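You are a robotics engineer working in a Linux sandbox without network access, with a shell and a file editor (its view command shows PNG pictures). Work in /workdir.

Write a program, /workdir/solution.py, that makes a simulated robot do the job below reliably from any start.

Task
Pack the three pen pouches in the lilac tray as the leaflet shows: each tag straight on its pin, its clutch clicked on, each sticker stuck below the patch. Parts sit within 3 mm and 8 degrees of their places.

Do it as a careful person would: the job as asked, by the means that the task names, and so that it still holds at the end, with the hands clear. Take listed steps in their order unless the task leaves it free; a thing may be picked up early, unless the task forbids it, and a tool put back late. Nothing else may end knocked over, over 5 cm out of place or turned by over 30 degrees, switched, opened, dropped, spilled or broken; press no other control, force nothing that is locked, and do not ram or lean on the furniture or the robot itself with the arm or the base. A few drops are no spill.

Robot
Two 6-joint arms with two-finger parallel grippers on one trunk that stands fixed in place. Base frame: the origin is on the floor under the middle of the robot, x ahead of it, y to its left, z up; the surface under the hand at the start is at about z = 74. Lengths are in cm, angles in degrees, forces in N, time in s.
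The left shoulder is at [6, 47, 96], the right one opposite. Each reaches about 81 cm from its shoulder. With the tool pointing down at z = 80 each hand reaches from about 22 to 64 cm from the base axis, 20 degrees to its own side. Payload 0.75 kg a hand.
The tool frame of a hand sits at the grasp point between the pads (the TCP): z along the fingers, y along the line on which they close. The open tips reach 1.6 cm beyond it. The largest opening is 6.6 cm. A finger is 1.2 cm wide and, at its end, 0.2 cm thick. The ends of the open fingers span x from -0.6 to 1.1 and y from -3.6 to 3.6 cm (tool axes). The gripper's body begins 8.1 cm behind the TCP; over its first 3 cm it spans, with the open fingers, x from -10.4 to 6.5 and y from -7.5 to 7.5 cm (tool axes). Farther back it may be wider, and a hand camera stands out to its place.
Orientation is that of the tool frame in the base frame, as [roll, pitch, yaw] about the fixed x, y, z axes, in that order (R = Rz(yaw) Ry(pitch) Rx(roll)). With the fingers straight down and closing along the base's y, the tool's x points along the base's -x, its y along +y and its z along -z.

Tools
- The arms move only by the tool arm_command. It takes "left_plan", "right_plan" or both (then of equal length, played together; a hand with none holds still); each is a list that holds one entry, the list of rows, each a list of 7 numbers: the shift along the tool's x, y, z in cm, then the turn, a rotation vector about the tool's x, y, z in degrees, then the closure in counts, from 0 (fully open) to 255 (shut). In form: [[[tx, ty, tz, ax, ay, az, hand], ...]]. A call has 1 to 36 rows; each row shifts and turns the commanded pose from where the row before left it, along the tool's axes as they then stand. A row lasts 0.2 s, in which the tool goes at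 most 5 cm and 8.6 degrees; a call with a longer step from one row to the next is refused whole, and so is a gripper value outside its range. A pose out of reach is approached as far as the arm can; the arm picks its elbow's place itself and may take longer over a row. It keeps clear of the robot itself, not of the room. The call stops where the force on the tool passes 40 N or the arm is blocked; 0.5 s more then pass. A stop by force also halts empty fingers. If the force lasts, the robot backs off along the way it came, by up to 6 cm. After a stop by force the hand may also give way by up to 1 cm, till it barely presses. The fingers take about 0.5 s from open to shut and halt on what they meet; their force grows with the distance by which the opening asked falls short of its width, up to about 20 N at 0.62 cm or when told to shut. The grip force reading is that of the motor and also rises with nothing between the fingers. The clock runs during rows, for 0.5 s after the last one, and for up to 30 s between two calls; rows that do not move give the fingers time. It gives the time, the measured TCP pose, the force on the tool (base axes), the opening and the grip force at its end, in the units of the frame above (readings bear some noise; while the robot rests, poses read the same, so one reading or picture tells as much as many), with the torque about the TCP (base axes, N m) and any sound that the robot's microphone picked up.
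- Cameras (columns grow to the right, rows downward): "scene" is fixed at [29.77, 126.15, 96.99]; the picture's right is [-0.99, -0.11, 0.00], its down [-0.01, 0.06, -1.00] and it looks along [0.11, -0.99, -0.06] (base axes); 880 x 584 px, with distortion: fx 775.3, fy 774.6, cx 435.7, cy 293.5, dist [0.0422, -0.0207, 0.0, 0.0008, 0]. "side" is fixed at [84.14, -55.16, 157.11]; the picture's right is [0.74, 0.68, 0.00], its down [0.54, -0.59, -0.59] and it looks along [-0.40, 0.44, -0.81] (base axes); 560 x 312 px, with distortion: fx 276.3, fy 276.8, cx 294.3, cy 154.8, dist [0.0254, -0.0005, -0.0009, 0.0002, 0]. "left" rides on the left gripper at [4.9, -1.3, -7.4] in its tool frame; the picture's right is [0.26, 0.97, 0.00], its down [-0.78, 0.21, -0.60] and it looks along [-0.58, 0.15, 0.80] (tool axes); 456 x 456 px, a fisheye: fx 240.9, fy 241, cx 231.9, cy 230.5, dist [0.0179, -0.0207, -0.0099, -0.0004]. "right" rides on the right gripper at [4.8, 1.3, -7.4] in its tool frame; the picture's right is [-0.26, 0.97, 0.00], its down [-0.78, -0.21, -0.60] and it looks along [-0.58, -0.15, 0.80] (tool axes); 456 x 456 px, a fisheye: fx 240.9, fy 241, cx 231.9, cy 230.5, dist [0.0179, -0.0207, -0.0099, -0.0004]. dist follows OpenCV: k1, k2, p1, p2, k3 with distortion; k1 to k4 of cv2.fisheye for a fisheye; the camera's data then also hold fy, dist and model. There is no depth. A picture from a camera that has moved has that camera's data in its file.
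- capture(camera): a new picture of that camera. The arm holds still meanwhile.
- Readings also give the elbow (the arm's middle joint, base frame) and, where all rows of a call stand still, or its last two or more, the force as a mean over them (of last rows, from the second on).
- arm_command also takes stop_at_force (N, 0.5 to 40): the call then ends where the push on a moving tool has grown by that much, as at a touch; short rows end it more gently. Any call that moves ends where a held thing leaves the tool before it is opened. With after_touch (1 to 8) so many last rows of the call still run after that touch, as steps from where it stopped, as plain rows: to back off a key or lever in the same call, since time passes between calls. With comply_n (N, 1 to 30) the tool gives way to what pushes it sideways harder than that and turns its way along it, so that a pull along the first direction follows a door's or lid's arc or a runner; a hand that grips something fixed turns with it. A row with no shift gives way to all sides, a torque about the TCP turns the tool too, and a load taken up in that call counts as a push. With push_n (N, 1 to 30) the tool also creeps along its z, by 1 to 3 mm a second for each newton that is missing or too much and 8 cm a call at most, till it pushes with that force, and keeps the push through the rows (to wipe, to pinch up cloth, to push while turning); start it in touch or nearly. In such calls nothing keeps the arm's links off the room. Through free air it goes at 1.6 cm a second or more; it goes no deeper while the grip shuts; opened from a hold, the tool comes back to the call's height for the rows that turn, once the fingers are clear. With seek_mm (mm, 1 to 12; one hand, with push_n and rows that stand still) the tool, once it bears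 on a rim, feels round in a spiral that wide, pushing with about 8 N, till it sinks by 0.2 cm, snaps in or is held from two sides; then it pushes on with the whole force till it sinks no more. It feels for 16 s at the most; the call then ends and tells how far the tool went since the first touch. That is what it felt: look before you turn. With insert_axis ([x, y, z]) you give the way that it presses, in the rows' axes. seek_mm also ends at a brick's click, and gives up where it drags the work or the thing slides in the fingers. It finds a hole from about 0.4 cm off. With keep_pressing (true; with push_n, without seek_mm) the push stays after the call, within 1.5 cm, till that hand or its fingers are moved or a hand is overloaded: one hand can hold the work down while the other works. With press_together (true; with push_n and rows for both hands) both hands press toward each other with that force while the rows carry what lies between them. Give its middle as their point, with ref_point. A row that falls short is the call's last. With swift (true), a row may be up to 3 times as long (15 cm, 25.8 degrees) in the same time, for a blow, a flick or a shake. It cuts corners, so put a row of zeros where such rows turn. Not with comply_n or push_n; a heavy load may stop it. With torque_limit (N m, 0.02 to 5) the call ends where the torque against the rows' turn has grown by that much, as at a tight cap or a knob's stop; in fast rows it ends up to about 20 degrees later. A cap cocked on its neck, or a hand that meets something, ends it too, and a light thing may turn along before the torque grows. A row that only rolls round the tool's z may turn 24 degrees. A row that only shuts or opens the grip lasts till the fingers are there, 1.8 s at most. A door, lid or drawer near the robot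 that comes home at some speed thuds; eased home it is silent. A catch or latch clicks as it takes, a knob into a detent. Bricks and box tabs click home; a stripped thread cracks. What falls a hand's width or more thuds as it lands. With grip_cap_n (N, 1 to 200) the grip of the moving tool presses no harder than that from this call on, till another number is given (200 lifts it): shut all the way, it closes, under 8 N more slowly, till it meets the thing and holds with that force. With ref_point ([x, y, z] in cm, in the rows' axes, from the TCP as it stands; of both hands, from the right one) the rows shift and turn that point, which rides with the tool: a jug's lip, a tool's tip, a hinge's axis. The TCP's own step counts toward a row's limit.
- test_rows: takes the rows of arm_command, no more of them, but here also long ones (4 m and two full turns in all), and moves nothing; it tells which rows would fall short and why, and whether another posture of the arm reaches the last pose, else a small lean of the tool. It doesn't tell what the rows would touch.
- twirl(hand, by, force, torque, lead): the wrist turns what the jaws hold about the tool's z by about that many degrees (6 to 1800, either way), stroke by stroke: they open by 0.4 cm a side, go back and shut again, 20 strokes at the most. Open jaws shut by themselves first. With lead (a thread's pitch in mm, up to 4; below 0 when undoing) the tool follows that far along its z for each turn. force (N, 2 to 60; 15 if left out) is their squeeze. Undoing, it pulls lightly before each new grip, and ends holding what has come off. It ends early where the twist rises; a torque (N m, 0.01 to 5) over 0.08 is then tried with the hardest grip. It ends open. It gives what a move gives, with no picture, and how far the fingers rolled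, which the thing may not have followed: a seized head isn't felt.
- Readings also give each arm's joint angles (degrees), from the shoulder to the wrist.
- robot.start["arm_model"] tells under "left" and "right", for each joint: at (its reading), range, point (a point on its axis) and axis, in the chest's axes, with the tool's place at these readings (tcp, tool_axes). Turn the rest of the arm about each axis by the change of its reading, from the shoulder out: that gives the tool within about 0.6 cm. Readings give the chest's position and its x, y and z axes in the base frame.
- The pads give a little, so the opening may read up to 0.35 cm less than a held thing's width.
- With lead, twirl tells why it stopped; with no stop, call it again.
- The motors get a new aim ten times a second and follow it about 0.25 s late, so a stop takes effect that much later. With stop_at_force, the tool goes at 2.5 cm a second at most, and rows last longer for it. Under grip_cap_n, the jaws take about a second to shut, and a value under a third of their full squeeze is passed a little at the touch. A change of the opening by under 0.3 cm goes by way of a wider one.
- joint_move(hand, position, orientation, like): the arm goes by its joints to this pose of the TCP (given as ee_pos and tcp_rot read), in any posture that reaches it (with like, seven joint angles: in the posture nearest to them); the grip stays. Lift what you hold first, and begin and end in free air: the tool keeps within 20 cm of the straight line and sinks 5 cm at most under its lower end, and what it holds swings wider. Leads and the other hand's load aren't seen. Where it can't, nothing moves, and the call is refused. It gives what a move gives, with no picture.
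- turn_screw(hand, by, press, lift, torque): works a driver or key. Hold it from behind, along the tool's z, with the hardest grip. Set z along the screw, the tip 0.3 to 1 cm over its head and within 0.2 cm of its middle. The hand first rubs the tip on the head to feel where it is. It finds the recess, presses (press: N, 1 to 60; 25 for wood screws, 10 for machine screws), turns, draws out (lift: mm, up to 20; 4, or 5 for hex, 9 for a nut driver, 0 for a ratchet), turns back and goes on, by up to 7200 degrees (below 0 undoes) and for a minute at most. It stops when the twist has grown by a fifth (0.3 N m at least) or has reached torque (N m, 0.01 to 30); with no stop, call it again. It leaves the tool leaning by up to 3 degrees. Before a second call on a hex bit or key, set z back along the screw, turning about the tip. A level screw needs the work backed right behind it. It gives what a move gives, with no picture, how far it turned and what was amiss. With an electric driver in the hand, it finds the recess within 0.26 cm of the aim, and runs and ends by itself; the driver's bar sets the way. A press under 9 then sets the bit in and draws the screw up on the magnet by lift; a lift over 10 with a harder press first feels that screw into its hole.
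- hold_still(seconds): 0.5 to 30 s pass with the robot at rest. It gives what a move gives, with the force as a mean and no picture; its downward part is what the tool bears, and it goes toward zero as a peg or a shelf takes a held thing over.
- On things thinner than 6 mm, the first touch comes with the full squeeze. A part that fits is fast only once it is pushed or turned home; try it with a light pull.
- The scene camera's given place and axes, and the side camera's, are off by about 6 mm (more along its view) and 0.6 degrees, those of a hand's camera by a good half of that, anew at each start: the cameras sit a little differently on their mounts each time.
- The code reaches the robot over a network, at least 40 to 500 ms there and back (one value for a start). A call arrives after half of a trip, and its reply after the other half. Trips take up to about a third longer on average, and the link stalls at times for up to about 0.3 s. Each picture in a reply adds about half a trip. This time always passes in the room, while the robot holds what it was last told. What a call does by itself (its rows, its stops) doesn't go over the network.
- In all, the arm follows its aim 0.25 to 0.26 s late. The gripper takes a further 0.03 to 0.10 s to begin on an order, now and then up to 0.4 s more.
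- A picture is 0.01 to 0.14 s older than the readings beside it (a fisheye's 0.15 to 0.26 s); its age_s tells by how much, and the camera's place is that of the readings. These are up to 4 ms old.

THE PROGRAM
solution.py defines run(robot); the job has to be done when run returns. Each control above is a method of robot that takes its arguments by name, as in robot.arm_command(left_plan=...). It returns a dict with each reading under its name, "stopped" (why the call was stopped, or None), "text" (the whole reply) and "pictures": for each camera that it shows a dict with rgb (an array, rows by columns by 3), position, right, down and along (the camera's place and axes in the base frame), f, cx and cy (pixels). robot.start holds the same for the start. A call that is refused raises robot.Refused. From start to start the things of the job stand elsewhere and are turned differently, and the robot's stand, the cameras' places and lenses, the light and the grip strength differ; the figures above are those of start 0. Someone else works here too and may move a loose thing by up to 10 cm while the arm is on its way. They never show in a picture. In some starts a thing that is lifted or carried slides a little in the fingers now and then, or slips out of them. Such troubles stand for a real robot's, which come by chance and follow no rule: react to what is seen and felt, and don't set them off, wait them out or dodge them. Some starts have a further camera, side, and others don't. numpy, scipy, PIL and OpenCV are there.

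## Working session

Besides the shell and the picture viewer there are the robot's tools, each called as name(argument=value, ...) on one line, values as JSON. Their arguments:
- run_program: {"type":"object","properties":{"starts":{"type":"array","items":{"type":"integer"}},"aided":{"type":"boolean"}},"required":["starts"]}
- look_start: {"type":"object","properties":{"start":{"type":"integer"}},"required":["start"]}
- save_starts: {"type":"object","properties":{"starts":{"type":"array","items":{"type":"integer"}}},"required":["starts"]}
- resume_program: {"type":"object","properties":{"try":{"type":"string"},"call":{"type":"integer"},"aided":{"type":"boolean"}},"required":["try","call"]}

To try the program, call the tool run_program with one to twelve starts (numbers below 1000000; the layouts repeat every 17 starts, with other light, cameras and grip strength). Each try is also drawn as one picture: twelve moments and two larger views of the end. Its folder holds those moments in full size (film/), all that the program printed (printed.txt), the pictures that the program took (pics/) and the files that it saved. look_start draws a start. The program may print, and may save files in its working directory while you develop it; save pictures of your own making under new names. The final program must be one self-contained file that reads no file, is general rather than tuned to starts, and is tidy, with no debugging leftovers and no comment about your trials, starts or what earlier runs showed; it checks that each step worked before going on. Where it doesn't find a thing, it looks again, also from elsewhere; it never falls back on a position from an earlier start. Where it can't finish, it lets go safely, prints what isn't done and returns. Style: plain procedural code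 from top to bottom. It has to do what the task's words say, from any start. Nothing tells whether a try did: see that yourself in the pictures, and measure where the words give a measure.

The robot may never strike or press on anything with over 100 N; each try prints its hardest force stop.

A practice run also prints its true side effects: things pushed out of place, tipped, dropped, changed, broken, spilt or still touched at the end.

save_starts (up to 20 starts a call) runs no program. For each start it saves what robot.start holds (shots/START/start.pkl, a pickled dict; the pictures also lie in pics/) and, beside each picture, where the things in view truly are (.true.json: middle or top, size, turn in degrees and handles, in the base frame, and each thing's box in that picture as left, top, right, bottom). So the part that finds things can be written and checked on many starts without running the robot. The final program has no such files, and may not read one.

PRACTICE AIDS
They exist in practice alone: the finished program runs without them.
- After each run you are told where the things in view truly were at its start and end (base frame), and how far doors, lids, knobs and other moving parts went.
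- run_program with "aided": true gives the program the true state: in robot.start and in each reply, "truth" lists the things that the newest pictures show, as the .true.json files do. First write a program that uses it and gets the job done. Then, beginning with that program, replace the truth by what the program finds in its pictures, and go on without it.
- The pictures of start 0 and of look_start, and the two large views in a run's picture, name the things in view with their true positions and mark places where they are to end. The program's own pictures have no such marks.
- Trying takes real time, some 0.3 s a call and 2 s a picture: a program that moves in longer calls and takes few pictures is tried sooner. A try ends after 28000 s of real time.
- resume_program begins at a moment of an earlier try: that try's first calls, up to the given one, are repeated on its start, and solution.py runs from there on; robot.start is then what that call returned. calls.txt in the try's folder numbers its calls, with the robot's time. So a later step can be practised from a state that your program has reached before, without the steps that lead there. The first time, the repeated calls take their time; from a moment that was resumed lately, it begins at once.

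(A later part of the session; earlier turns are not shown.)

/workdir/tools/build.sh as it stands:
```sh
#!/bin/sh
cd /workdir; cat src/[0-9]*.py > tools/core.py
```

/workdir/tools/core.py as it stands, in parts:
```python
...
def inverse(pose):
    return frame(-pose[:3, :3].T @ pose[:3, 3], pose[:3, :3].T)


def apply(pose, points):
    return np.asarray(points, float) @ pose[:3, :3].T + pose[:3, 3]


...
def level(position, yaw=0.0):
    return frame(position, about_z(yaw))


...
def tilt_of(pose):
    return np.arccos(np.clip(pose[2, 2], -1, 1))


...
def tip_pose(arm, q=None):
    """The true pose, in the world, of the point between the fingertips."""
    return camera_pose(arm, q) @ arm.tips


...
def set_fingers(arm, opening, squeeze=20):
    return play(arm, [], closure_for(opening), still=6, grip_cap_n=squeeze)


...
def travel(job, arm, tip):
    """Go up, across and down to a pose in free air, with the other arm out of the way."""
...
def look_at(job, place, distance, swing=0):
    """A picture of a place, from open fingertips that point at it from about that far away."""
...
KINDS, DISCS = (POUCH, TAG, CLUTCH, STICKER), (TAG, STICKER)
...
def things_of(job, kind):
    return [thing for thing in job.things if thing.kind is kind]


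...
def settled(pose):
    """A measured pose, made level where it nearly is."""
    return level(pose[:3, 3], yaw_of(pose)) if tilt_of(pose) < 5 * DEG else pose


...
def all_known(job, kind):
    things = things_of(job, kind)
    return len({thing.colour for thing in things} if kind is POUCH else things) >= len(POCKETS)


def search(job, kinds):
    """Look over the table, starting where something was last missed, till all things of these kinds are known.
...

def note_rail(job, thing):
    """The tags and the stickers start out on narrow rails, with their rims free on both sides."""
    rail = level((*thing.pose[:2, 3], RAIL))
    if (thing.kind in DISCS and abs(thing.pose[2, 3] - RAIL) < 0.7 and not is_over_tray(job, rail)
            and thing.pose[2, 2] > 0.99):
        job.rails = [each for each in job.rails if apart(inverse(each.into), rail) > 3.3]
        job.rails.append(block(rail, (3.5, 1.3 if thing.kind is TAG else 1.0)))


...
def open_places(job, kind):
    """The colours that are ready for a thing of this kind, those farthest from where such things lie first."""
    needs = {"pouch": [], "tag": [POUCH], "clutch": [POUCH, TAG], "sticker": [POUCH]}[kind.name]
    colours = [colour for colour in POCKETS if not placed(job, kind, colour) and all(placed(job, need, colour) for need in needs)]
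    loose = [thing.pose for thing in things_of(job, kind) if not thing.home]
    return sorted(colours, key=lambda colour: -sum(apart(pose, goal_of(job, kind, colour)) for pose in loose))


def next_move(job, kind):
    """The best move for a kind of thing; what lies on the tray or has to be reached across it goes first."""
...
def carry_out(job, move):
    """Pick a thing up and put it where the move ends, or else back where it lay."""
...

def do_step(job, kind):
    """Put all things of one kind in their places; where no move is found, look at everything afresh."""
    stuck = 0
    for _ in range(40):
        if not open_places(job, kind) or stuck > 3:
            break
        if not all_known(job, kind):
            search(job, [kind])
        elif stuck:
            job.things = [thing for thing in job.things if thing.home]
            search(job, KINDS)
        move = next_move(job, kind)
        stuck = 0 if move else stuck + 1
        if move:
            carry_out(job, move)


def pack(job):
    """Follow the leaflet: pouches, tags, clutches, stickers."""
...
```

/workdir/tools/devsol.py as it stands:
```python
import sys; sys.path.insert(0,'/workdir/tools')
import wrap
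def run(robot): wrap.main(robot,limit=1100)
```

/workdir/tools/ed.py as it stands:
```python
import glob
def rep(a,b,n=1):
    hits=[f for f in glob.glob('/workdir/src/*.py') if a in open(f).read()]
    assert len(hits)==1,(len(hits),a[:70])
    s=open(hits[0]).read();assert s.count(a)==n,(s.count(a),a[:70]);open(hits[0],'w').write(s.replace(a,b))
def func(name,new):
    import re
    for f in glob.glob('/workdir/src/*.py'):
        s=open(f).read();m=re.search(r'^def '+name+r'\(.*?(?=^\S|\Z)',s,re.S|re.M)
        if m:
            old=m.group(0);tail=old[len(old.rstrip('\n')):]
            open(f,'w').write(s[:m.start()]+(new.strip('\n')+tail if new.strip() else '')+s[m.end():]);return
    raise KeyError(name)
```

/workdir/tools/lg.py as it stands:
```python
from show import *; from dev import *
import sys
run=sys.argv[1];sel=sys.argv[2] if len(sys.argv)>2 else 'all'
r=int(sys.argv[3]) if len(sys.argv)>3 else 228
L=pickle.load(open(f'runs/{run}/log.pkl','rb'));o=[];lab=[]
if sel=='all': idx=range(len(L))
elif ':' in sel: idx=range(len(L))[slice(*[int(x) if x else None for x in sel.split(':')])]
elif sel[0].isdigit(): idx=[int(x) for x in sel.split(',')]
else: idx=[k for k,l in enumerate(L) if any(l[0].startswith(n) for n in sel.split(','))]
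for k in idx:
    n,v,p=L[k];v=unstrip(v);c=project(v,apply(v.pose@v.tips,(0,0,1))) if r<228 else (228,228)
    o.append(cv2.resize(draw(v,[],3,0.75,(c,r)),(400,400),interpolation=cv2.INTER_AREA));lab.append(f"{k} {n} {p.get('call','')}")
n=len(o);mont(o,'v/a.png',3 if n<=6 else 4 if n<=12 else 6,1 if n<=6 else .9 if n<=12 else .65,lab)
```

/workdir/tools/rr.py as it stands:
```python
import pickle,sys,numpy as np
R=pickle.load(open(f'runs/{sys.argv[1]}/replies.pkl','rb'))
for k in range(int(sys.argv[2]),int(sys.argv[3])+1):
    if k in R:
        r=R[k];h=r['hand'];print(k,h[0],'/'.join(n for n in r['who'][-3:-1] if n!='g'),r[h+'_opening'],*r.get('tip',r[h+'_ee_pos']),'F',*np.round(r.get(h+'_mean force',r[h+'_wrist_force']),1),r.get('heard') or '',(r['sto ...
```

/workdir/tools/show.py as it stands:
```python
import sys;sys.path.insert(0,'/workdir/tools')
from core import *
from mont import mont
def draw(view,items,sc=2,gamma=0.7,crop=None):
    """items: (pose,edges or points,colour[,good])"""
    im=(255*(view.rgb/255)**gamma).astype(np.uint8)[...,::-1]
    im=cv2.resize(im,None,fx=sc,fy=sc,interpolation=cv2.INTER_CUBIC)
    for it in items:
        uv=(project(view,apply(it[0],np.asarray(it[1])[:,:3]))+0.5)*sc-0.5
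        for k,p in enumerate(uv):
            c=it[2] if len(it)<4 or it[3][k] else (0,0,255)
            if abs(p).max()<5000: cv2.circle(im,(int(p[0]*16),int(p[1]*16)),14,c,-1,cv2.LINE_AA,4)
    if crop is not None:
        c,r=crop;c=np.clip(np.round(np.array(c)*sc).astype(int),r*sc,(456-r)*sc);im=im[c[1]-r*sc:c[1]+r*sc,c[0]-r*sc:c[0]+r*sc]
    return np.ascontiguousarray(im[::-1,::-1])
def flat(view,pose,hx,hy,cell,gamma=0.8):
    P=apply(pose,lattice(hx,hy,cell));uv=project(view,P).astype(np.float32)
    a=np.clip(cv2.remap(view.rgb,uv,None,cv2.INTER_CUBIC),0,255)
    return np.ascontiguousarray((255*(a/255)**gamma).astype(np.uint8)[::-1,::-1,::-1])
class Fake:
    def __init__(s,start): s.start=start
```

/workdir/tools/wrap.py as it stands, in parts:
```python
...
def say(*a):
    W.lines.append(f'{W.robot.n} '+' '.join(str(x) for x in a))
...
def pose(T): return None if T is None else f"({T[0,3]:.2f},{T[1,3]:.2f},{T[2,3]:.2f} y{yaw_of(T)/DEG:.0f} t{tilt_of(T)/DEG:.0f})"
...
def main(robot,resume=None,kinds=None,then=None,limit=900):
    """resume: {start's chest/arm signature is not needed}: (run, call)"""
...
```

```bash
cd /workdir; cat tools/dropsol.py; cat > solution.py <<'E'
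import sys; sys.path.insert(0,'/workdir/tools')
import wrap, core
from wrap import *
spots=[(5,-5.2),(5,-2.8),(4.5,5.0),(1,-5.2)]
def then(job):
    orig=core.deliver
    def deliver(job,move,held):
        if spots and move.thing.kind is TAG and move.colour and tilt_of(move.start)<10*DEG and move.start[2,3]<1.0:
            x,y=spots.pop(0);arm=move.arm
            arm.load=[apply(held,TAG.hull)]
            travel(job,arm,level((x,y,6))@inverse(held))
            say(' DROP',pose(tip_pose(arm)@held));set_fingers(arm,6.6);return False
        return orig(job,move,held)
    core.deliver=deliver
    core.do_step(job,TAG)
def run(robot): wrap.main(robot,resume=('051_start105',266),then=then,limit=640)
E
```

```text
import sys; sys.path.insert(0,'/workdir/tools')
import wrap
from wrap import *
CHANCE={'pouch':.5,'tag':.6,'clutch':.5,'sticker':.6}
def run(robot):
    rng=np.random.default_rng(int(abs(robot.start['left_ee_pos'][0])*1000));W.forgets=60;real=core.deliver;travel=core.travel;count={}
    def deliver(job,move,held):
        arm,kind=move.arm,move.thing.kind
        if rng.random()>CHANCE[kind.name] or count.get(kind.name,0)>=5: return real(job,move,held)
        count[kind.name]=count.get(kind.name,0)+1
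        arm.load=[apply(held,kind.hull)];u=min(1,rng.uniform(0,1.25));a,b=move.start@move.grip,move.end@move.grip
        tip=tip_pose(arm,joints_for(arm,raised(a,5))*(1-u)+u*joints_for(arm,raised(b,5)))
        low=apply(tip,arm.load[0])[:,2].min();tip=raised(tip,(7 if u<1 else 4.5)-low)
        if u==1: tip=shifted(tip,(rng.uniform(-3,1),rng.uniform(-2,2),0))
        travel(job,arm,tip);set_fingers(arm,min(6.6,kind.opening+1));set_fingers(arm,0);say(' DROP',kind.name,pose(tip_pose(arm)@held))
        return False
    core.deliver=deliver
    wrap.main(robot,limit=1900)
```

resume_program(try="051_start105", call=266, aided=true)

```text
start 105: the program ran to its end; ended at 1423 s after 252 calls; force stops 0; side effects: none; picture: runs/052_start105/film.png
truly, at the start (base frame, cm): black pen pouch middle [47.1, 24.0, 77.0], turned -88.0 degrees; small hang tag middle [40.9, -21.5, 76.2], turned -87.0 degrees; domed sticker middle [40.9, -36.1, 76.3], turned -90.0 degrees; blue pen pouch middle [47.5, 15.5, 77.0], turned -91.0 degrees; small hang tag middle [47.5, -21.5, 76.2], turned -94.0 degrees; domed sticker middle [47.5, -36.1, 76.3], turned -90.0 degrees; red pen pouch middle [40.0, 35.4, 77.0], turned 101.0 degrees; small hang tag middle [54.1, -21.5, 76.2], turned -88.0 degrees; domed sticker middle [54.1, -36.1, 76.3], turned -90.0 degrees; pin clutch middle [32.5, 11.2, 74.6], turned -103.0 degrees; pin clutch middle [35.7, -26.0, 75.5], turned 54.0 degrees; pin clutch middle [53.6, -48.6, 74.6], turned 34.0 degrees; lilac packing tray middle [48.3, -2.5, 75.7], turned -90.0 degrees; green work board middle [47.5, -2.5, 75.0], turned -90.0 degrees
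truly, at the end (base frame, cm): black pen pouch middle [48.4, 5.5, 77.4], turned -90.0 degrees; small hang tag middle [53.3, 5.4, 78.6], turned -86.0 degrees; domed sticker middle [40.9, -36.1, 76.3], turned -90.0 degrees; blue pen pouch middle [48.4, -2.2, 77.4], turned -89.0 degrees; small hang tag middle [53.4, -10.4, 78.6], turned -90.0 degrees; domed sticker middle [47.5, -36.1, 76.3], turned -90.0 degrees; red pen pouch middle [48.5, -10.5, 77.4], turned -89.0 degrees; small hang tag middle [53.4, -2.2, 78.6], turned -90.0 degrees; domed sticker middle [54.1, -36.1, 76.3], turned -90.0 degrees; pin clutch middle [32.5, 11.2, 74.6], turned -103.0 degrees; pin clutch middle [35.7, -26.0, 75.5], turned 54.0 degrees; pin clutch middle [53.6, -48.6, 74.6], turned 34.0 degrees; lilac packing tray middle [48.3, -2.3, 75.7], turned -89.0 degrees; green work board middle [47.5, -2.5, 75.0], turned -90.0 degrees; tagging leaflet middle [83.7, 5.8, 87.3], turned -108.0 degrees
truly, parts that move: brown mailer left front ear turns from 90 (shut) to 0 (open) degrees: -0 at the start, -0 to -0 on the way, -0 at the end
calls 518 views 51 real 573 cpu 70 home 6
```

```bash
cd /workdir; cut -c1-170 runs/052_start105/trace.txt | grep -v "home True\| patch \| held " | head -120
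```

```text
266 MOVE tag right 5 (5.80,-18.98,-0.37 y-1 t0) y51p40 > black y52p40
269  seen v0 True (5.81,-18.97,-0.27 y2 t0) T(5.8,-19.0,-0.3 y2 t0)
274  reached True [ 0.01  0.04 -0.01] F 0.2
277  picked (-0.03,-0.04,0.01 y-0 t0) 5.84
278  DROP (5.35,-5.58,5.54 y-1 t0)
281  FORGET tag
285 search t(-1,-19) t(-7,-19) t(6,-4)
285 MOVE tag right 36 (5.55,-4.48,1.08 y-4 t31) y86p20 > (-10.70,-45.00,-1.10 y180 t30) y-90p20
287  seen v3 True (5.40,-4.50,1.31 y1 t32) T(5.4,-4.5,1.3 y2 t31)
296  reached True [ 0.07 -0.07 -0.17] F 2.9
299  picked (-0.00,-0.05,0.17 y-0 t0) 5.31
307  lowered True [ 0.07 -0.1   0.05] [-1.49  0.45  4.12]
309 MOVE tag right 7 (-7.40,-18.94,-0.49 y4 t0) y55p40 > black y52p40
312  seen v5 True (-7.38,-18.95,-0.32 y3 t0) T(-7.4,-19.0,-0.3 y3 t0)
317  reached True [-0.02 -0.05  0.12] F 0.4
320  picked (-0.03,-0.04,-0.19 y-0 t0) 5.82
321  DROP (5.02,-3.48,4.89 y-0 t1)
324  FORGET tag
326 search t(-1,-19) t(-11,-45) t(5,-4)
326 MOVE tag left 7 (4.98,-3.60,2.07 y-4 t0) y-55p35 > black y-51p35
329  seen v7 True (5.00,-3.63,2.10 y-1 t0) T(4.9,-3.6,2.1 y-1 t0)
342  reached True [-0.05 -0.13 -0.09] F 2.0
345  picked (-0.10,0.12,0.11 y0 t0) 5.79
358  lowered True [-0.06 -0.09  0.13] [-2.05  1.47  4.07]
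362  CHECK v10 tag black True (0.02,-0.19,-0.03 y4 t0) T(4.8,7.9,2.1 y4 t0)
362 MOVE tag right 2 (-0.83,-18.99,-0.30 y-5 t0) y46p25 > blue y52p25
365  seen v11 True (-0.81,-18.96,-0.29 y-4 t0) T(-0.8,-19.0,-0.3 y-4 t0)
370  reached True [ 0.01 -0.12  0.06] F 0.2
373  picked (-0.02,-0.03,-0.06 y0 t0) 5.82
374  DROP (4.41,4.70,5.72 y0 t1)
377  FORGET tag
403 search t(-11,-45) t(5,8)
403 MOVE tag right 6 (-10.70,-45.00,-2.40 y180 t0) y-129p25 > blue y52p25
405  seen v24 True (-10.73,-44.85,-2.44 y180 t0) T(-10.6,-44.8,-2.4 y-180 t0)
415  reached True [-0.01 -0.06  0.02] F 2.3
418  picked (-0.03,-0.04,-0.02 y0 t0) 5.83
419  DROP (0.97,-5.79,5.21 y-1 t1)
422  FORGET tag
428 search t(5,8) t(1,-4) t(4,5)
428 MOVE tag right 5 (4.27,4.55,2.33 y-5 t0) y46p30 > red y52p30
430  seen v28 True (4.36,4.63,2.20 y-0 t0) T(4.3,4.6,2.2 y0 t3)
440  reached True [ 0.23  0.07 -0.1 ] F 2.1
443  picked (-0.18,-0.23,0.13 y0 t0) 5.77
457  lowered True [0.09 0.03 0.27] [-0.19  0.91  5.4 ]
461  CHECK v31 tag red True (0.13,0.06,0.15 y-1 t0) T(5.2,-7.9,2.3 y0 t4)
461 MOVE tag none
469 search red(0,-8) blue(0,0) black(-0,8) t(5,8) t(5,-8) t(1,-4) c(-16,14) c(5,-46) c(-13,-24) s(-1,-34) s(6,-34) s(-7,-34)
469 MOVE tag none
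481 search red(0,-8) blue(0,0) black(-0,8) t(5,8) t(5,-8) c(-16,13) t(2,-4) c(-13,-23) s(-1,-34) s(6,-34) s(-7,-34) c(5,-46)
481 MOVE tag none
491 search red(0,-8) blue(0,0) black(-0,8) t(5,8) t(5,-8) t(1,-4) c(-16,14) c(5,-46) c(-13,-24) s(-1,-34) s(-7,-34) s(6,-34)
491 MOVE tag right 13 (1.05,-4.40,1.01 y-1 t30) y89p10 > blue y91p40
493  seen v47 True (0.93,-4.39,1.20 y2 t31) T(0.9,-4.4,1.1 y2 t30)
502  reached True [ 0.03 -0.14 -0.12] F 2.5
505  picked (0.00,0.08,0.20 y-0 t0) 5.33
514  lowered True [-0.02  0.03  0.82] [-13.76  -8.98   3.87]
518  CHECK v50 tag blue True (0.04,0.05,-0.05 y-0 t0) T(5.1,0.3,2.1 y0 t0)
```

```bash
cd /workdir; python3 tools/rr.py 052_start105 505 516 | cut -c1-220; python3 tools/lg.py 052_start105 3,47,48,49,50,25
```

```text
505 r rise/go 5.33 1.18 -3.38 2.68 F 2.6 1.8 -5.4  
506 r travel/go 5.33 5.1 1.36 4.58 F 2.4 2.0 3.4  
508 r travel/go 5.33 4.93 1.41 4.28 F 8.1 5.8 0.5  
509 r home_in 5.33 4.75 1.64 3.68 F -11.9 -7.7 3.4  
510 r home_in/sink_to 5.33 4.79 1.65 3.38 F -11.9 -7.7 3.4  
511 r home_in 5.33 4.96 1.56 3.38 F -13.2 -8.6 3.5  
512 r lower/sink_to 5.33 5.06 1.6 3.15 F -7.8 -4.8 3.8  
513 r lower/sink_to 5.33 5.01 1.57 2.53 F -13.8 -9.0 3.9  
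515 r carry_out/let_go 6.6 5.08 1.62 2.55 F 6.5 4.8 -0.1  
516 r rise/go 6.6 5.21 1.75 5.33 F 3.7 2.1 -6.3  
```

View /workdir/v/a.png

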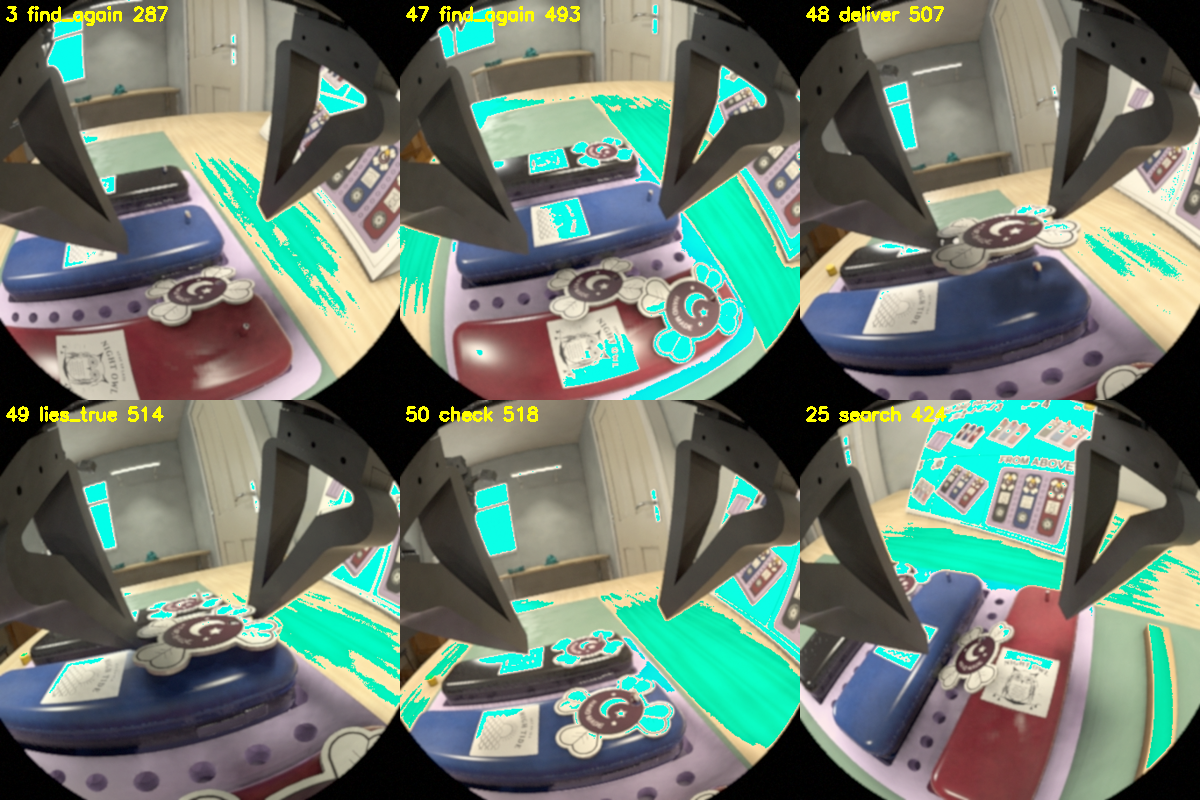

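```bash
cd /workdir; cat > /tmp/e3.py <<'E'
import sys; sys.path.insert(0,'/workdir/tools')
from ed import *
func('do_step','''def do_step(job, kind):
    """Put all things of one kind in their places; where no move is found, look more closely, then at everything afresh."""
    stuck = 0
    for _ in range(40):
        if not open_places(job, kind) or stuck > 4:
            break
        if not all_known(job, kind):
            search(job, [kind])
        elif stuck > 1:
            job.things = [thing for thing in job.things if thing.home]
            search(job, KINDS)
        if stuck:
            look_closely(job, kind)
        move = next_move(job, kind)
        stuck = 0 if move else stuck + 1
        if move:
            carry_out(job, move)
''')
rep('''def note_rail(job, thing):''','''def look_closely(job, kind):
    """Measure each loose thing of a kind anew from near by."""
    for thing in things_of(job, kind):
        pose = None if thing.home else kind.see(job, look_at(job, thing.pose[:3, 3], 5), thing.pose)
        if pose is not None:
            thing.pose, thing.distance = settled(pose), 0


def note_rail(job, thing):''')
E
python3 /tmp/e3.py; sh tools/build.sh; cp tools/devsol.py solution.py; cat tools/brief.py
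```

```text
"""One line for each move of a run."""
import sys,re
for run in sys.argv[1:]:
    print('==',run);cur=''
    for l in open(f'/workdir/runs/{run}/trace.txt'):
        w=l.split()
        if len(w)<2: continue
        if w[1]=='MOVE':
            print(cur);cur=f"{w[0]} {w[2]} "+(w[3][0]+' '+re.sub(r'\.\d+','',w[5])+') '+w[8]+'>'+(w[10] if w[10][0]!='(' else 'stage')+' '+w[-1] if w[3]!='none' else 'none' if w[2] not in('review','straighten') else '')
        elif w[1]=='seen' and w[3]=='False': cur+=' SEEN-NO'
        elif w[1]=='picked' and w[2]=='None': cur+=' PICK-NO '+w[3]
        elif w[1]=='held':
            if w[3]=='UNSEEN': cur+=' unseen'
            else:
                x=[float(a) for a in re.findall(r'-?\d+\.?\d*',' '.join(w[3:6]))]
                if max(map(abs,x[:3]))>0.3 or abs(x[3])>3 or x[4]>3: cur+=f' shift({x[0]:.1f},{x[1]:.1f},{x[2]:.1f} y{x[3]:.0f} t{x[4]:.0f})'
        elif w[1] in('patch','tray') and w[2]=='False': cur+=f' no-{w[1]}'
        elif w[1]=='home' and w[2]=='False': cur+=' home-no'
        elif w[1]=='lowered' and w[2]=='False': cur+=' x'
        elif w[1]=='CHECK': cur+=' '+('ok' if w[5]=='True' else 'BAD')+' '.join(w[6:9]).replace('0.','.')
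        elif w[1]=='!!': cur+=' !'+('left-tool' if 'left the tool' in l else 'FORCE' if 'force' in l else 'BLOCKED' if 'blocked' in l else '')+''.join(s for s in('snap','thud','pop') if s in l)+'@'+w[0]
        elif w[1]=='FORGET': cur+=' FORGET'
        elif w[1]=='search': cur+=f' [search {w[0]}: {len(w)-2}]'
        elif w[1] in('ABORT','Traceback','NOTE'): cur+=' '+' '.join(w[1:])[:80]
    print(cur)
```

run_program(starts=[204,205,206,207,208,209], aided=true)

```text
start 204: the program ran to its end; ended at 1129 s after 508 calls; force stops 0; side effects: none; picture: runs/053_start204/film.png
truly, at the start (base frame, cm): black pen pouch middle [42.1, 14.0, 77.0], turned -88.0 degrees; small hang tag middle [35.9, -31.5, 76.2], turned -87.0 degrees; domed sticker middle [35.9, -46.1, 76.3], turned -90.0 degrees; blue pen pouch middle [42.5, 5.5, 77.0], turned -91.0 degrees; small hang tag middle [42.5, -31.5, 76.2], turned -94.0 degrees; domed sticker middle [42.5, -46.1, 76.3], turned -90.0 degrees; red pen pouch middle [47.0, 30.0, 76.1], turned -83.0 degrees; small hang tag middle [49.1, -31.5, 76.2], turned -88.0 degrees; domed sticker middle [49.1, -46.1, 76.3], turned -90.0 degrees; pin clutch middle [45.8, -39.8, 75.5], turned 151.0 degrees; pin clutch middle [31.9, -47.5, 75.5], turned 128.0 degrees; pin clutch middle [59.0, -52.7, 74.6], turned -105.0 degrees; lilac packing tray middle [43.3, -12.5, 75.7], turned -90.0 degrees; green work board middle [42.5, -12.5, 75.0], turned -90.0 degrees
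truly, at the end (base frame, cm): black pen pouch middle [43.1, -4.5, 77.4], turned -90.0 degrees; small hang tag middle [47.9, -20.8, 78.6], turned -87.0 degrees; domed sticker middle [38.0, -20.6, 78.6], turned -90.0 degrees; blue pen pouch middle [43.0, -12.7, 77.4], turned -90.0 degrees; small hang tag middle [48.0, -4.6, 78.6], turned -86.0 degrees; domed sticker middle [38.0, -4.6, 78.6], turned -90.0 degrees; red pen pouch middle [43.0, -20.6, 77.4], turned -91.0 degrees; small hang tag middle [48.0, -12.7, 78.6], turned -93.0 degrees; domed sticker middle [37.8, -12.9, 78.6], turned -90.0 degrees; pin clutch middle [49.3, -12.8, 79.3], turned 179.0 degrees; pin clutch middle [49.3, -20.7, 79.3], turned 144.0 degrees; pin clutch middle [49.3, -4.5, 79.3], turned -60.0 degrees; green work board middle [42.2, -12.6, 75.0], turned -90.0 degrees; lilac packing tray middle [43.0, -12.6, 75.7], turned -90.0 degrees
calls 508 views 84 real 671 cpu 31 home 12

start 205: the program ran to its end; ended at 2176 s after 1100 calls; force stops 0; side effects: tag clutch is still touched; tag clutch does not stay where it was left; picture: runs/053_start205/film.png
truly, at the start (base frame, cm): black pen pouch middle [51.7, 15.5, 77.0], turned -107.0 degrees; small hang tag middle [40.9, -31.5, 76.2], turned -87.0 degrees; domed sticker middle [40.9, -46.1, 76.3], turned -90.0 degrees; blue pen pouch middle [47.5, 5.5, 77.0], turned -91.0 degrees; small hang tag middle [47.5, -31.5, 76.2], turned -94.0 degrees; domed sticker middle [47.5, -46.1, 76.3], turned -90.0 degrees; red pen pouch middle [48.4, 28.0, 76.8], turned 67.0 degrees; small hang tag middle [54.1, -31.5, 76.2], turned -88.0 degrees; domed sticker middle [54.1, -46.1, 76.3], turned -90.0 degrees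; pin clutch middle [31.5, -35.4, 74.6], turned 151.0 degrees; pin clutch middle [69.4, -32.6, 74.6], turned -175.0 degrees; pin clutch middle [33.7, -17.0, 74.6], turned 4.0 degrees; lilac packing tray middle [48.3, -12.5, 75.7], turned -90.0 degrees; green work board middle [47.5, -12.5, 75.0], turned -90.0 degrees
truly, at the end (base frame, cm): black pen pouch middle [51.4, -2.9, 77.4], turned -89.0 degrees; small hang tag middle [54.4, -11.2, 78.6], turned -90.0 degrees; domed sticker middle [43.8, -46.7, 76.3], turned -88.0 degrees; blue pen pouch middle [51.3, -10.9, 77.4], turned -89.0 degrees; small hang tag middle [56.4, -2.6, 78.6], turned -95.0 degrees; domed sticker middle [50.4, -46.4, 76.3], turned -88.0 degrees; red pen pouch middle [51.6, -19.0, 77.4], turned -90.0 degrees; small hang tag middle [54.8, -18.9, 78.6], turned -90.0 degrees; domed sticker middle [57.0, -46.1, 76.3], turned -88.0 degrees; pin clutch middle [31.5, -35.3, 74.6], turned 159.0 degrees; pin clutch middle [55.5, -2.8, 81.1], turned 170.0 degrees; pin clutch middle [33.7, -17.1, 74.6], turned 0.0 degrees; lilac packing tray middle [51.4, -11.0, 75.7], turned -89.0 degrees; green work board middle [49.0, -12.9, 75.0], turned -88.0 degrees; tagging leaflet middle [82.7, -2.5, 87.3], turned -107.0 degrees; blue work board middle [58.0, -12.5, 53.1], turned -90.0 degrees
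aborted
calls 1100 views 111 real 1688 cpu 38 home 6

start 206: the program ran to its end; ended at 1482 s after 615 calls; force stops 0; side effects: none; picture: runs/053_start206/film.png
truly, at the start (base frame, cm): black pen pouch middle [42.0, 28.5, 77.0], turned 94.0 degrees; small hang tag middle [45.9, -16.5, 76.2], turned -87.0 degrees; domed sticker middle [45.9, -31.1, 76.3], turned -90.0 degrees; blue pen pouch middle [64.9, 27.9, 76.9], turned -78.0 degrees; small hang tag middle [52.5, -16.5, 76.2], turned -94.0 degrees; domed sticker middle [52.5, -31.1, 76.3], turned -90.0 degrees; red pen pouch middle [51.1, 45.1, 76.1], turned -84.0 degrees; small hang tag middle [59.1, -16.5, 76.2], turned -88.0 degrees; domed sticker middle [59.1, -31.1, 76.3], turned -90.0 degrees; pin clutch middle [46.0, -40.8, 74.6], turned 0.0 degrees; pin clutch middle [34.7, -7.5, 74.6], turned 30.0 degrees; pin clutch middle [62.8, -22.6, 75.5], turned -77.0 degrees; green work board middle [52.5, 2.5, 75.0], turned -90.0 degrees; lilac packing tray middle [53.3, 2.5, 75.7], turned -90.0 degrees
truly, at the end (base frame, cm): black pen pouch middle [49.2, 23.6, 77.8], turned 173.0 degrees; small hang tag middle [45.9, -16.5, 76.2], turned -87.0 degrees; domed sticker middle [45.9, -31.1, 76.3], turned -90.0 degrees; blue pen pouch middle [53.2, 2.7, 77.4], turned -90.0 degrees; small hang tag middle [58.3, -5.3, 78.6], turned -93.0 degrees; domed sticker middle [48.3, -5.2, 78.6], turned -90.0 degrees; red pen pouch middle [53.3, -5.3, 77.4], turned -90.0 degrees; small hang tag middle [58.1, 2.5, 78.6], turned -86.0 degrees; domed sticker middle [48.0, 2.6, 78.6], turned -91.0 degrees; pin clutch middle [46.0, -40.8, 74.6], turned 0.0 degrees; pin clutch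 middle [59.4, 2.6, 79.3], turned 15.0 degrees; pin clutch middle [59.6, -5.3, 79.3], turned -47.0 degrees
Not done: the black pouch isn't in its place.
Not done: the black pouch's tag isn't in its place.
Not done: the black pouch's clutch isn't in its place.
Not done: the black pouch's sticker isn't in its place.
calls 615 views 125 real 911 cpu 115 home 8

start 207: the program ran to its end; ended at 1218 s after 514 calls; force stops 0; side effects: none; picture: runs/053_start207/film.png
truly, at the start (base frame, cm): black pen pouch middle [47.1, 24.0, 77.0], turned -88.0 degrees; small hang tag middle [40.9, -21.5, 76.2], turned -87.0 degrees; domed sticker middle [40.9, -36.1, 76.3], turned -90.0 degrees; blue pen pouch middle [47.5, 15.5, 77.0], turned -91.0 degrees; small hang tag middle [47.5, -21.5, 76.2], turned -94.0 degrees; domed sticker middle [47.5, -36.1, 76.3], turned -90.0 degrees; red pen pouch middle [40.0, 35.4, 77.0], turned 101.0 degrees; small hang tag middle [54.1, -21.5, 76.2], turned -88.0 degrees; domed sticker middle [54.1, -36.1, 76.3], turned -90.0 degrees; pin clutch middle [32.5, 11.2, 74.6], turned -103.0 degrees; pin clutch middle [35.7, -26.0, 75.5], turned 54.0 degrees; pin clutch middle [53.6, -48.6, 74.6], turned 34.0 degrees; lilac packing tray middle [48.3, -2.5, 75.7], turned -90.0 degrees; green work board middle [47.5, -2.5, 75.0], turned -90.0 degrees
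truly, at the end (base frame, cm): black pen pouch middle [49.0, 5.1, 77.4], turned -89.0 degrees; small hang tag middle [54.5, -10.7, 78.6], turned -87.0 degrees; domed sticker middle [44.5, -11.1, 78.6], turned -88.0 degrees; blue pen pouch middle [49.3, -2.8, 77.4], turned -88.0 degrees; small hang tag middle [54.3, -2.7, 78.6], turned -85.0 degrees; domed sticker middle [43.9, 5.0, 78.6], turned -88.0 degrees; red pen pouch middle [49.6, -10.9, 77.4], turned -88.0 degrees; small hang tag middle [53.9, 5.1, 78.6], turned -87.0 degrees; domed sticker middle [44.3, -2.9, 78.6], turned -87.0 degrees; pin clutch middle [55.2, 5.2, 79.3], turned -130.0 degrees; pin clutch middle [55.8, -10.6, 79.3], turned -148.0 degrees; pin clutch middle [55.5, -2.6, 79.3], turned 124.0 degrees
truly, parts that move: brown mailer left front ear turns from 90 (shut) to 0 (open) degrees: -0 at the start, -0 to -0 on the way, -0 at the end
calls 514 views 85 real 712 cpu 33 home 12

start 208: the program ran to its end; ended at 1688 s after 718 calls; force stops 0; side effects: none; picture: runs/053_start208/film.png
truly, at the start (base frame, cm): black pen pouch middle [49.5, 26.7, 77.0], turned 90.0 degrees; small hang tag middle [45.9, -21.5, 76.2], turned -87.0 degrees; domed sticker middle [45.9, -36.1, 76.3], turned -90.0 degrees; blue pen pouch middle [52.5, 15.5, 77.0], turned -91.0 degrees; small hang tag middle [52.5, -21.5, 76.2], turned -94.0 degrees; domed sticker middle [52.5, -36.1, 76.3], turned -90.0 degrees; red pen pouch middle [58.0, 35.5, 77.0], turned 96.0 degrees; small hang tag middle [59.1, -21.5, 76.2], turned -88.0 degrees; domed sticker middle [59.1, -36.1, 76.3], turned -90.0 degrees; pin clutch middle [37.0, -36.5, 74.6], turned -52.0 degrees; pin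 clutch middle [67.0, -16.2, 74.6], turned -14.0 degrees; pin clutch middle [48.3, -42.3, 74.6], turned -123.0 degrees; lilac packing tray middle [53.3, -2.5, 75.7], turned -90.0 degrees; green work board middle [52.5, -2.5, 75.0], turned -90.0 degrees
truly, at the end (base frame, cm): black pen pouch middle [53.6, 5.4, 77.4], turned -90.0 degrees; small hang tag middle [58.5, -10.7, 78.6], turned -87.0 degrees; domed sticker middle [48.3, -10.4, 78.6], turned -92.0 degrees; blue pen pouch middle [53.6, -2.6, 77.4], turned -90.0 degrees; small hang tag middle [58.5, 5.4, 78.6], turned -92.0 degrees; domed sticker middle [48.4, -2.5, 78.6], turned -90.0 degrees; red pen pouch middle [53.5, -10.6, 77.4], turned -91.0 degrees; small hang tag middle [58.5, -2.7, 78.6], turned -86.0 degrees; domed sticker middle [48.5, 5.3, 78.6], turned -90.0 degrees; pin clutch middle [59.8, -2.6, 79.3], turned -127.0 degrees; pin clutch middle [59.8, 5.4, 79.3], turned -16.0 degrees; pin clutch middle [59.8, -10.7, 79.3], turned -154.0 degrees
calls 718 views 97 real 983 cpu 39 home 12

start 209: the program ran to its end; ended at 1678 s after 1100 calls; force stops 44, the hardest at 45 N; side effects: pen pouch is still touched; picture: runs/053_start209/film.png
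truly, at the start (base frame, cm): black pen pouch middle [32.4, 28.8, 77.0], turned -86.0 degrees; small hang tag middle [35.9, -16.5, 76.2], turned -87.0 degrees; domed sticker middle [35.9, -31.1, 76.3], turned -90.0 degrees; blue pen pouch middle [42.5, 20.5, 77.0], turned -91.0 degrees; small hang tag middle [42.5, -16.5, 76.2], turned -94.0 degrees; domed sticker middle [42.5, -31.1, 76.3], turned -90.0 degrees; red pen pouch middle [52.5, 35.9, 77.0], turned -96.0 degrees; small hang tag middle [49.1, -16.5, 76.2], turned -88.0 degrees; domed sticker middle [49.1, -31.1, 76.3], turned -90.0 degrees; pin clutch middle [33.2, -45.7, 74.6], turned 136.0 degrees; pin clutch middle [27.8, -5.6, 74.6], turned 76.0 degrees; lilac packing tray middle [43.3, 2.5, 75.7], turned -90.0 degrees; green work board middle [42.5, 2.5, 75.0], turned -90.0 degrees
truly, at the end (base frame, cm): black pen pouch middle [46.4, 22.5, 78.2], turned -88.0 degrees; small hang tag middle [35.9, -16.5, 76.2], turned -87.0 degrees; domed sticker middle [35.9, -31.1, 76.3], turned -90.0 degrees; blue pen pouch middle [47.9, 28.9, 77.0], turned -86.0 degrees; small hang tag middle [42.5, -16.5, 76.2], turned -94.0 degrees; domed sticker middle [42.5, -31.1, 76.3], turned -90.0 degrees; red pen pouch middle [55.8, 8.7, 87.7], turned -89.0 degrees; small hang tag middle [49.1, -16.5, 76.2], turned -88.0 degrees; domed sticker middle [49.1, -31.1, 76.3], turned -90.0 degrees; pin clutch middle [50.9, -39.6, 74.6], turned -82.0 degrees; pin clutch middle [33.2, -45.7, 74.6], turned 136.0 degrees; pin clutch middle [27.8, -5.6, 74.6], turned 76.0 degrees; lilac packing tray middle [46.9, 13.8, 75.7], turned -85.0 degrees; green work board middle [42.5, 2.5, 75.0], turned -90.0 degrees; tagging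 leaflet middle [80.5, -2.9, 87.3], turned -79.0 degrees
aborted
calls 1100 views 203 real 1266 cpu 205 home 1
```

```bash
cd /workdir; python3 tools/brief.py 053_start205 053_start206 | cut -c1-260
```

```text
== 053_start205
 [search 55: 12]
55 pouch l (0,40,1) y-23p-27>stage y180p-30
82 pouch r (0,8,1) y0p10>red y0p10 ok(.15,-.05,-.03 y0 t0)
107 pouch r (-0,17,1) y1p30>blue y-0p30 ok(-.10,-.08,-.01 y-1 t0)
132 pouch l (3,27,1) y-17p30>black y0p30 FORGET SEEN-NO PICK-NO 6.6 [search 139: 3]
139 pouch l (-2,20,1) y-11p30>black y0p30 ok(.03,-.10,-.03 y-0 t0)
165 review 
165 tag r (-0,-19,-0) y45p20>black y51p20 ok(.10,-.02,-.03 y0 t0)
194 tag r (-7,-19,-0) y52p10>blue y51p10 !thud@205 shift(0.0,0.0,0.1 y1 t5) no-patch no-patch no-tray no-patch x no-patch no-patch no-patch no-patch no-patch ok(-.02,-.06,-.04 y-1 t0)
240 tag r (5,-19,-0) y50p5>red y54p5 FORGET SEEN-NO PICK-NO 6.57
244 tag r (8,-17,-0) y-63p11>red y-49p-15 no-patch no-patch no-patch no-patch no-patch no-patch ok(.20,.08,-.03 y-1 t0)
280 review 
280 clutch r (-14,-4,-1) y15p20>black y47p20 no-patch no-patch x no-patch x no-patch x no-patch x no-patch x no-patch x no-patch x no-patch x no-patch x no-patch x no-patch x
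553 clutch r (21,-20,-1) y15p30>black y32p30 no-patch no-patch x no-patch x no-patch x no-patch x no-patch x no-patch x no-patch x no-patch x no-patch x no-patch x no-patch x
806 clutch r (-16,-22,-1) y135p30>black y62p30 no-patch no-patch x no-patch x no-patch x no-patch x no-patch x no-patch x no-patch x no-patch x no-patch x no-patch x no-patch x
1060 clutch r (21,-20,-1) y15p30>black y16p30 no-patch no-patch x no-patch ABORT
== 053_start206
 [search 55: 12]
55 pouch l (-2,42,0) y6p20>stage y-0p20
82 pouch r (-0,0,2) y-0p40>red y-0p40 unseen ok(.00,-.06,.01 y1 t0)
110 pouch l (11,25,1) y12p22>blue y0p30 ok(-.12,-.04,.02 y-0 t0)
137 pouch l (-11,25,1) y-176p10>black y-0p10 !left-tool@148 FORGET [search 173: 2]
173 pouch none [search 197: 2]
197 pouch none [search 221: 2]
221 pouch none [search 245: 2]
245 pouch none [search 269: 2]
269 pouch none
269 review 
269 tag r (5,-19,-0) y52p45>blue y51p45 ok(.06,.03,-.07 y0 t0)
296 tag r (-0,-19,-0) y46p30>red y52p30 ok(.01,-.02,-.04 y1 t0)
325 review 
325 clutch l (-18,-9,-1) y-45p35>blue y-45p35 home-no x home-no x x !snap@401
403 clutch r (9,-25,-0) y15p30>red y45p30 !snap@437
439 review  ok(.02,-.04,-.06 y1 t0) ok(.09,.01,-.10 y1 t0)
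444 sticker r (5,-33,-0) y20p25>blue y21p25 ok(-.02,-.10,-.03 y-0 t0)
500 sticker r (-0,-33,-0) y-0p10>red y1p10 BAD(.18,-.17,-.01 y-1 t0)
542 sticker r (-5,-8,2) y10p10>red y11p10 ok(.11,.11,-.03 y-0 t0)
588 review  ok(.16,.23,-.24 y-7 t0) ok(.20,.00,-.25 y4 t0) ok(.10,.10,-.05 y0 t0) ok(.11,-.03,-.18 y-0 t0)
597 straighten  ok(.12,.01,-.01 y-4 t0)
```

```bash
cd /workdir; python3 tools/brief.py 053_start209 | cut -c1-300 | head -30;  python3 tools/brief.py 053_start204 053_start207 053_start208 | cut -c1-200
```

```text
== 053_start209
 !FORCE@18 !BLOCKED@20 !BLOCKED@22 !BLOCKED@24 !BLOCKED@57 !FORCE@59 !BLOCKED@61 !BLOCKED@63 [search 64: 5] !FORCE@65 !BLOCKED@81 !BLOCKED@83 !FORCE@85 !FORCE@87 [search 88: 1]
88 pouch l (-1,17,2) y0p10>blue y-0p10 !FORCE@89 !FORCE@94 home-no PICK-NO 6.57 !BLOCKED@112 !FORCE@114 !FORCE@116 !FORCE@118 [search 119: 1]
119 pouch l (-1,17,1) y1p0>blue y-0p0 !FORCE@120 !FORCE@124 home-no PICK-NO 6.61 !FORCE@143 !FORCE@145 !FORCE@147 !FORCE@149 [search 150: 1]
150 pouch l (-1,17,2) y1p10>blue y-0p10 !FORCE@151 !FORCE@152 !BLOCKED@156 home-no PICK-NO 6.61 !FORCE@174 !FORCE@176 !FORCE@178 !FORCE@180 [search 181: 1]
181 pouch l (-1,17,2) y2p30>blue y-0p30 !FORCE@182 !FORCE@183 !FORCE@187 home-no PICK-NO 6.61 !FORCE@209 !FORCE@211 [search 212: 1]
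212 pouch l (-1,17,2) y-179p0>blue y180p0 !FORCE@213 home-no PICK-NO 6.61 !FORCE@227 !FORCE@242 !BLOCKED@244 !BLOCKED@246 !FORCE@248 [search 249: 2]
249 pouch l (-10,26,1) y4p0>black y-0p0 !FORCE@250 ok(-.15,.02,.10 y1 t0) [search 284: 4]
284 pouch l (9,33,1) y-6p20>red y0p20 home-no x home-no x home-no x home-no x !FORCE@360 !FORCE@362
373 pouch l (8,33,1) y174p-20>red y-180p-20 home-no x home-no x home-no x home-no x home-no x
483 pouch l (9,33,1) y-4p20>red y0p20 home-no x home-no x home-no x !FORCE@540 home-no x !FORCE@557
570 pouch l (9,33,1) y-5p10>stage y0p10 home-no x home-no x home-no x home-no x home-no x
678 pouch l (9,33,1) y-6p10>stage y-0p10 no-tray no-tray no-tray home-no x no-tray home-no x
744 pouch l (3,20,1) y-1p20>blue y-0p20 FORGET SEEN-NO PICK-NO 6.59
748 pouch none
752 pouch none !FORCE@770 !BLOCKED@772 !FORCE@774 [search 775: 10] !FORCE@776
780 pouch l (9,32,1) y-3p10>red y-0p10 FORGET SEEN-NO PICK-NO 6.59 !FORCE@799 !BLOCKED@800 !BLOCKED@802 !BLOCKED@804 !FORCE@806 [search 807: 2]
807 pouch l (4,26,1) y5p10>blue y-0p10 !BLOCKED@808 !FORCE@809 no-tray no-tray no-tray home-no x no-tray !FORCE@842 [search 858: 3]
858 pouch l (9,32,1) y-3p-10>stage y-0p-10 no-tray no-tray no-tray home-no x no-tray home-no x !FORCE@905 home-no x
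928 pouch l (9,32,1) y177p-20>red y180p-20 no-tray no-tray no-tray home-no x no-tray home-no x x
996 pouch l (9,32,1) y-4p20>red y-0p20 no-tray no-tray no-tray home-no x no-tray home-no x home-no x
1079 pouch l (9,33,1) y-5p40>red y-0p40 no-tray no-tray no-tray ABORT
== 053_start204
 [search 57: 12]
57 pouch l (3,42,0) y6p20>stage y-0p20
81 pouch r (-0,7,2) y0p10>red y0p10 x shift(-0.0,0.0,-0.6 y0 t0) ok(.09,-.08,-.03 y0 t0)
118 pouch r (-0,18,1) y-1p30>blue y-0p30 unseen ok(-.13,-.14,.02 y-0 t0)
145 pouch l (-1,26,1) y1p20>black y-0p20 FORGET SEEN-NO PICK-NO 6.58
150 pouch l (-0,34,1) y8p20>black y-0p20 ok(.01,.01,.01 y-0 t0)
176 review 
176 tag r (-0,-19,-0) y50p15>black y51p15 x ok(.12,-.06,-.04 y3 t0)
217 tag r (5,-19,-0) y53p5>blue y51p5 ok(.00,.05,-.04 y0 t0)
244 tag r (-7,-19,-0) y52p10>red y51p10 ok(.02,-.06,-.03 y1 t0)
266 review 
266 clutch r (15,-40,-1) y-0p20>black y45p20 !snap@295
297 clutch r (2,-27,-0) y15p10>blue y44p10 !snap@321
323 clutch r (-11,-34,-0) y30p0>red y45p0 !snap@346
348 review  ok(.03,-.06,-.05 y1 t0) ok(.02,.05,-.09 y0 t0) ok(-.00,-.07,-.08 y3 t0)
355 sticker r (-0,-34,-0) y0p5>black y-0p5 ok(-.02,-.10,-.06 y0 t0)
398 sticker r (5,-33,-0) y-0p5>blue y-1p5 ok(-.09,-.19,-.05 y1 t0)
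441 sticker r (-7,-33,-0) y-0p5>red y-0p5 shift(-0.1,-0.0,-0.1 y5 t0) ok(.07,-.03,-.03 y0 t0)
480 review  ok(.03,-.11,-.06 y3 t0) ok(.07,-.08,-.11 y7 t0) ok(.02,-.10,-.06 y3 t0) ok(.07,-.02,-.07 y0 t0) ok(-.10,-.17,-.07 y0 t0) ok(-.03,-.09,-.06 y0 t0)
493 straighten  ok(.08,.04,-.04 y-3 t0)
== 053_start207
 [search 55: 12]
55 pouch l (-8,37,1) y-169p30>stage y-0p30
77 pouch r (0,0,1) y0p20>red y0p20 ok(.09,-.06,-.05 y-0 t0)
104 pouch l (-0,18,1) y-1p30>blue y-0p30 ok(-.04,-.04,.02 y-0 t0)
129 pouch l (-1,26,1) y1p10>black y-0p10 ok(-.02,-.13,.05 y-0 t0)
155 review 
155 tag r (5,-19,-0) y52p40>black y51p40 shift(-0.1,-0.2,0.1 y-5 t0) ok(.07,.03,-.03 y-1 t0)
180 tag r (-0,-19,-0) y47p25>blue y51p25 ok(.03,-.02,-.02 y3 t0)
207 tag r (-7,-19,-0) y52p10>red y51p10 !thud@218 shift(0.1,0.1,0.1 y1 t5) ok(.09,.01,-.02 y1 t0)
232 review 
232 clutch l (-15,13,-1) y-15p20>black y-45p20 !snap@263
265 clutch r (5,-45,-1) y-45p30>blue y45p30 !snap@294
296 clutch r (-12,-23,-0) y75p20>red y47p20 FORGET SEEN-NO PICK-NO 2.69
300 clutch r (-16,-27,-1) y90p20>red y47p20 SEEN-NO PICK-NO 2.69
302 clutch r (-16,-27,-1) y-58p-29>stage y-90p40
323 clutch r (-0,-25,-0) y45p20>red y47p20 !snap@347
349 review  ok(.08,.01,-.04 y1 t0) ok(.07,.10,-.03 y-1 t0) ok(.01,-.02,-.10 y-0 t0)
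358 sticker r (5,-33,-0) y20p25>black y21p25 FORGET SEEN-NO PICK-NO 4.19
364 sticker r (1,-34,-0) y30p20>black y31p20 ok(.08,.05,-.06 y0 t0)
409 sticker r (8,-34,-0) y0p10>blue y2p10 ok(.07,.14,-.05 y1 t0)
453 sticker r (-7,-33,-0) y-0p5>red y2p5 FORGET SEEN-NO PICK-NO 4.21
457 sticker r (-5,-34,-0) y0p-10>red y2p-10 ok(.01,-.02,-.01 y-0 t0)
498 review  ok(.08,.03,-.04 y1 t0) ok(.09,-.03,-.03 y2 t0) ok(.11,-.12,-.11 y2 t0) ok(.03,-.00,-.13 y0 t0) ok(.08,.15,-.07 y1 t0) ok(.06,.04,-.04 y1 t0)
== 053_start208
 [search 61: 12]
61 pouch l (4,38,1) y6p10>stage y-0p10
86 pouch l (-8,42,0) y-0p-30>stage y180p-30
111 pouch r (-0,-0,1) y0p30>red y0p30 shift(0.3,-0.0,-0.1 y0 t0) ok(-.01,-.11,-.03 y-0 t0)
137 pouch l (-0,18,1) y-1p40>blue y-0p40 ok(-.11,-.09,.00 y0 t0)
164 pouch l (-3,29,1) y180p20>black y-0p20 ok(.05,-.14,.01 y0 t0)
192 review 
192 tag r (-0,-19,-0) y47p15>stage y91p15
214 tag l (-5,-0,2) y-12p30>black y-51p30 ok(.08,.04,-.02 y-1 t0)
243 tag r (5,-19,-0) y51p30>blue y52p30 ok(.09,-.03,-.04 y3 t0)
274 tag r (-7,-18,-0) y53p20>red y51p20 ok(.11,.00,-.06 y3 t0)
304 review 
304 clutch r (13,-13,-1) y30p30>stage y15p30
325 clutch l (-15,-2,-1) y-60p30>black y-45p30 x x x x !snap@413
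415 clutch r (-16,-33,-1) y120p35>blue y45p35 !snap@440
442 clutch r (-5,-39,-1) y60p20>red y46p20 PICK-NO 2.73
452 clutch r (-5,-39,-1) y75p20>red y46p20 !snap@482
484 review  ok(.06,-.03,-.09 y3 t0) ok(.16,-.02,-.08 y3 t0) ok(.09,.04,-.06 y-1 t0)
493 sticker r (5,-33,-0) y30p30>black y29p30 BAD(.33,.06,-.14 y0 t0)
542 sticker l (-4,8,2) y-10p10>black y-10p10 ok(-.00,-.08,-.01 y0 t0)
590 sticker r (-0,-33,-0) y0p15>blue y-0p15 ok(-.05,.10,-.08 y1 t0)
639 sticker r (-7,-33,-0) y-0p5>red y-0p5 ok(-.12,.12,-.12 y-1 t0)
682 review  ok(.06,-.18,-.07 y6 t0) ok(.11,-.03,-.07 y4 t0) ok(.08,.04,-.06 y-2 t0) ok(-.13,.16,-.18 y-1 t0) ok(-.03,.15,-.16 y0 t0) ok(.04,-.10,-.09 y0 t0)
701 straighten  ok(.10,-.03,-.03 y4 t0)
```

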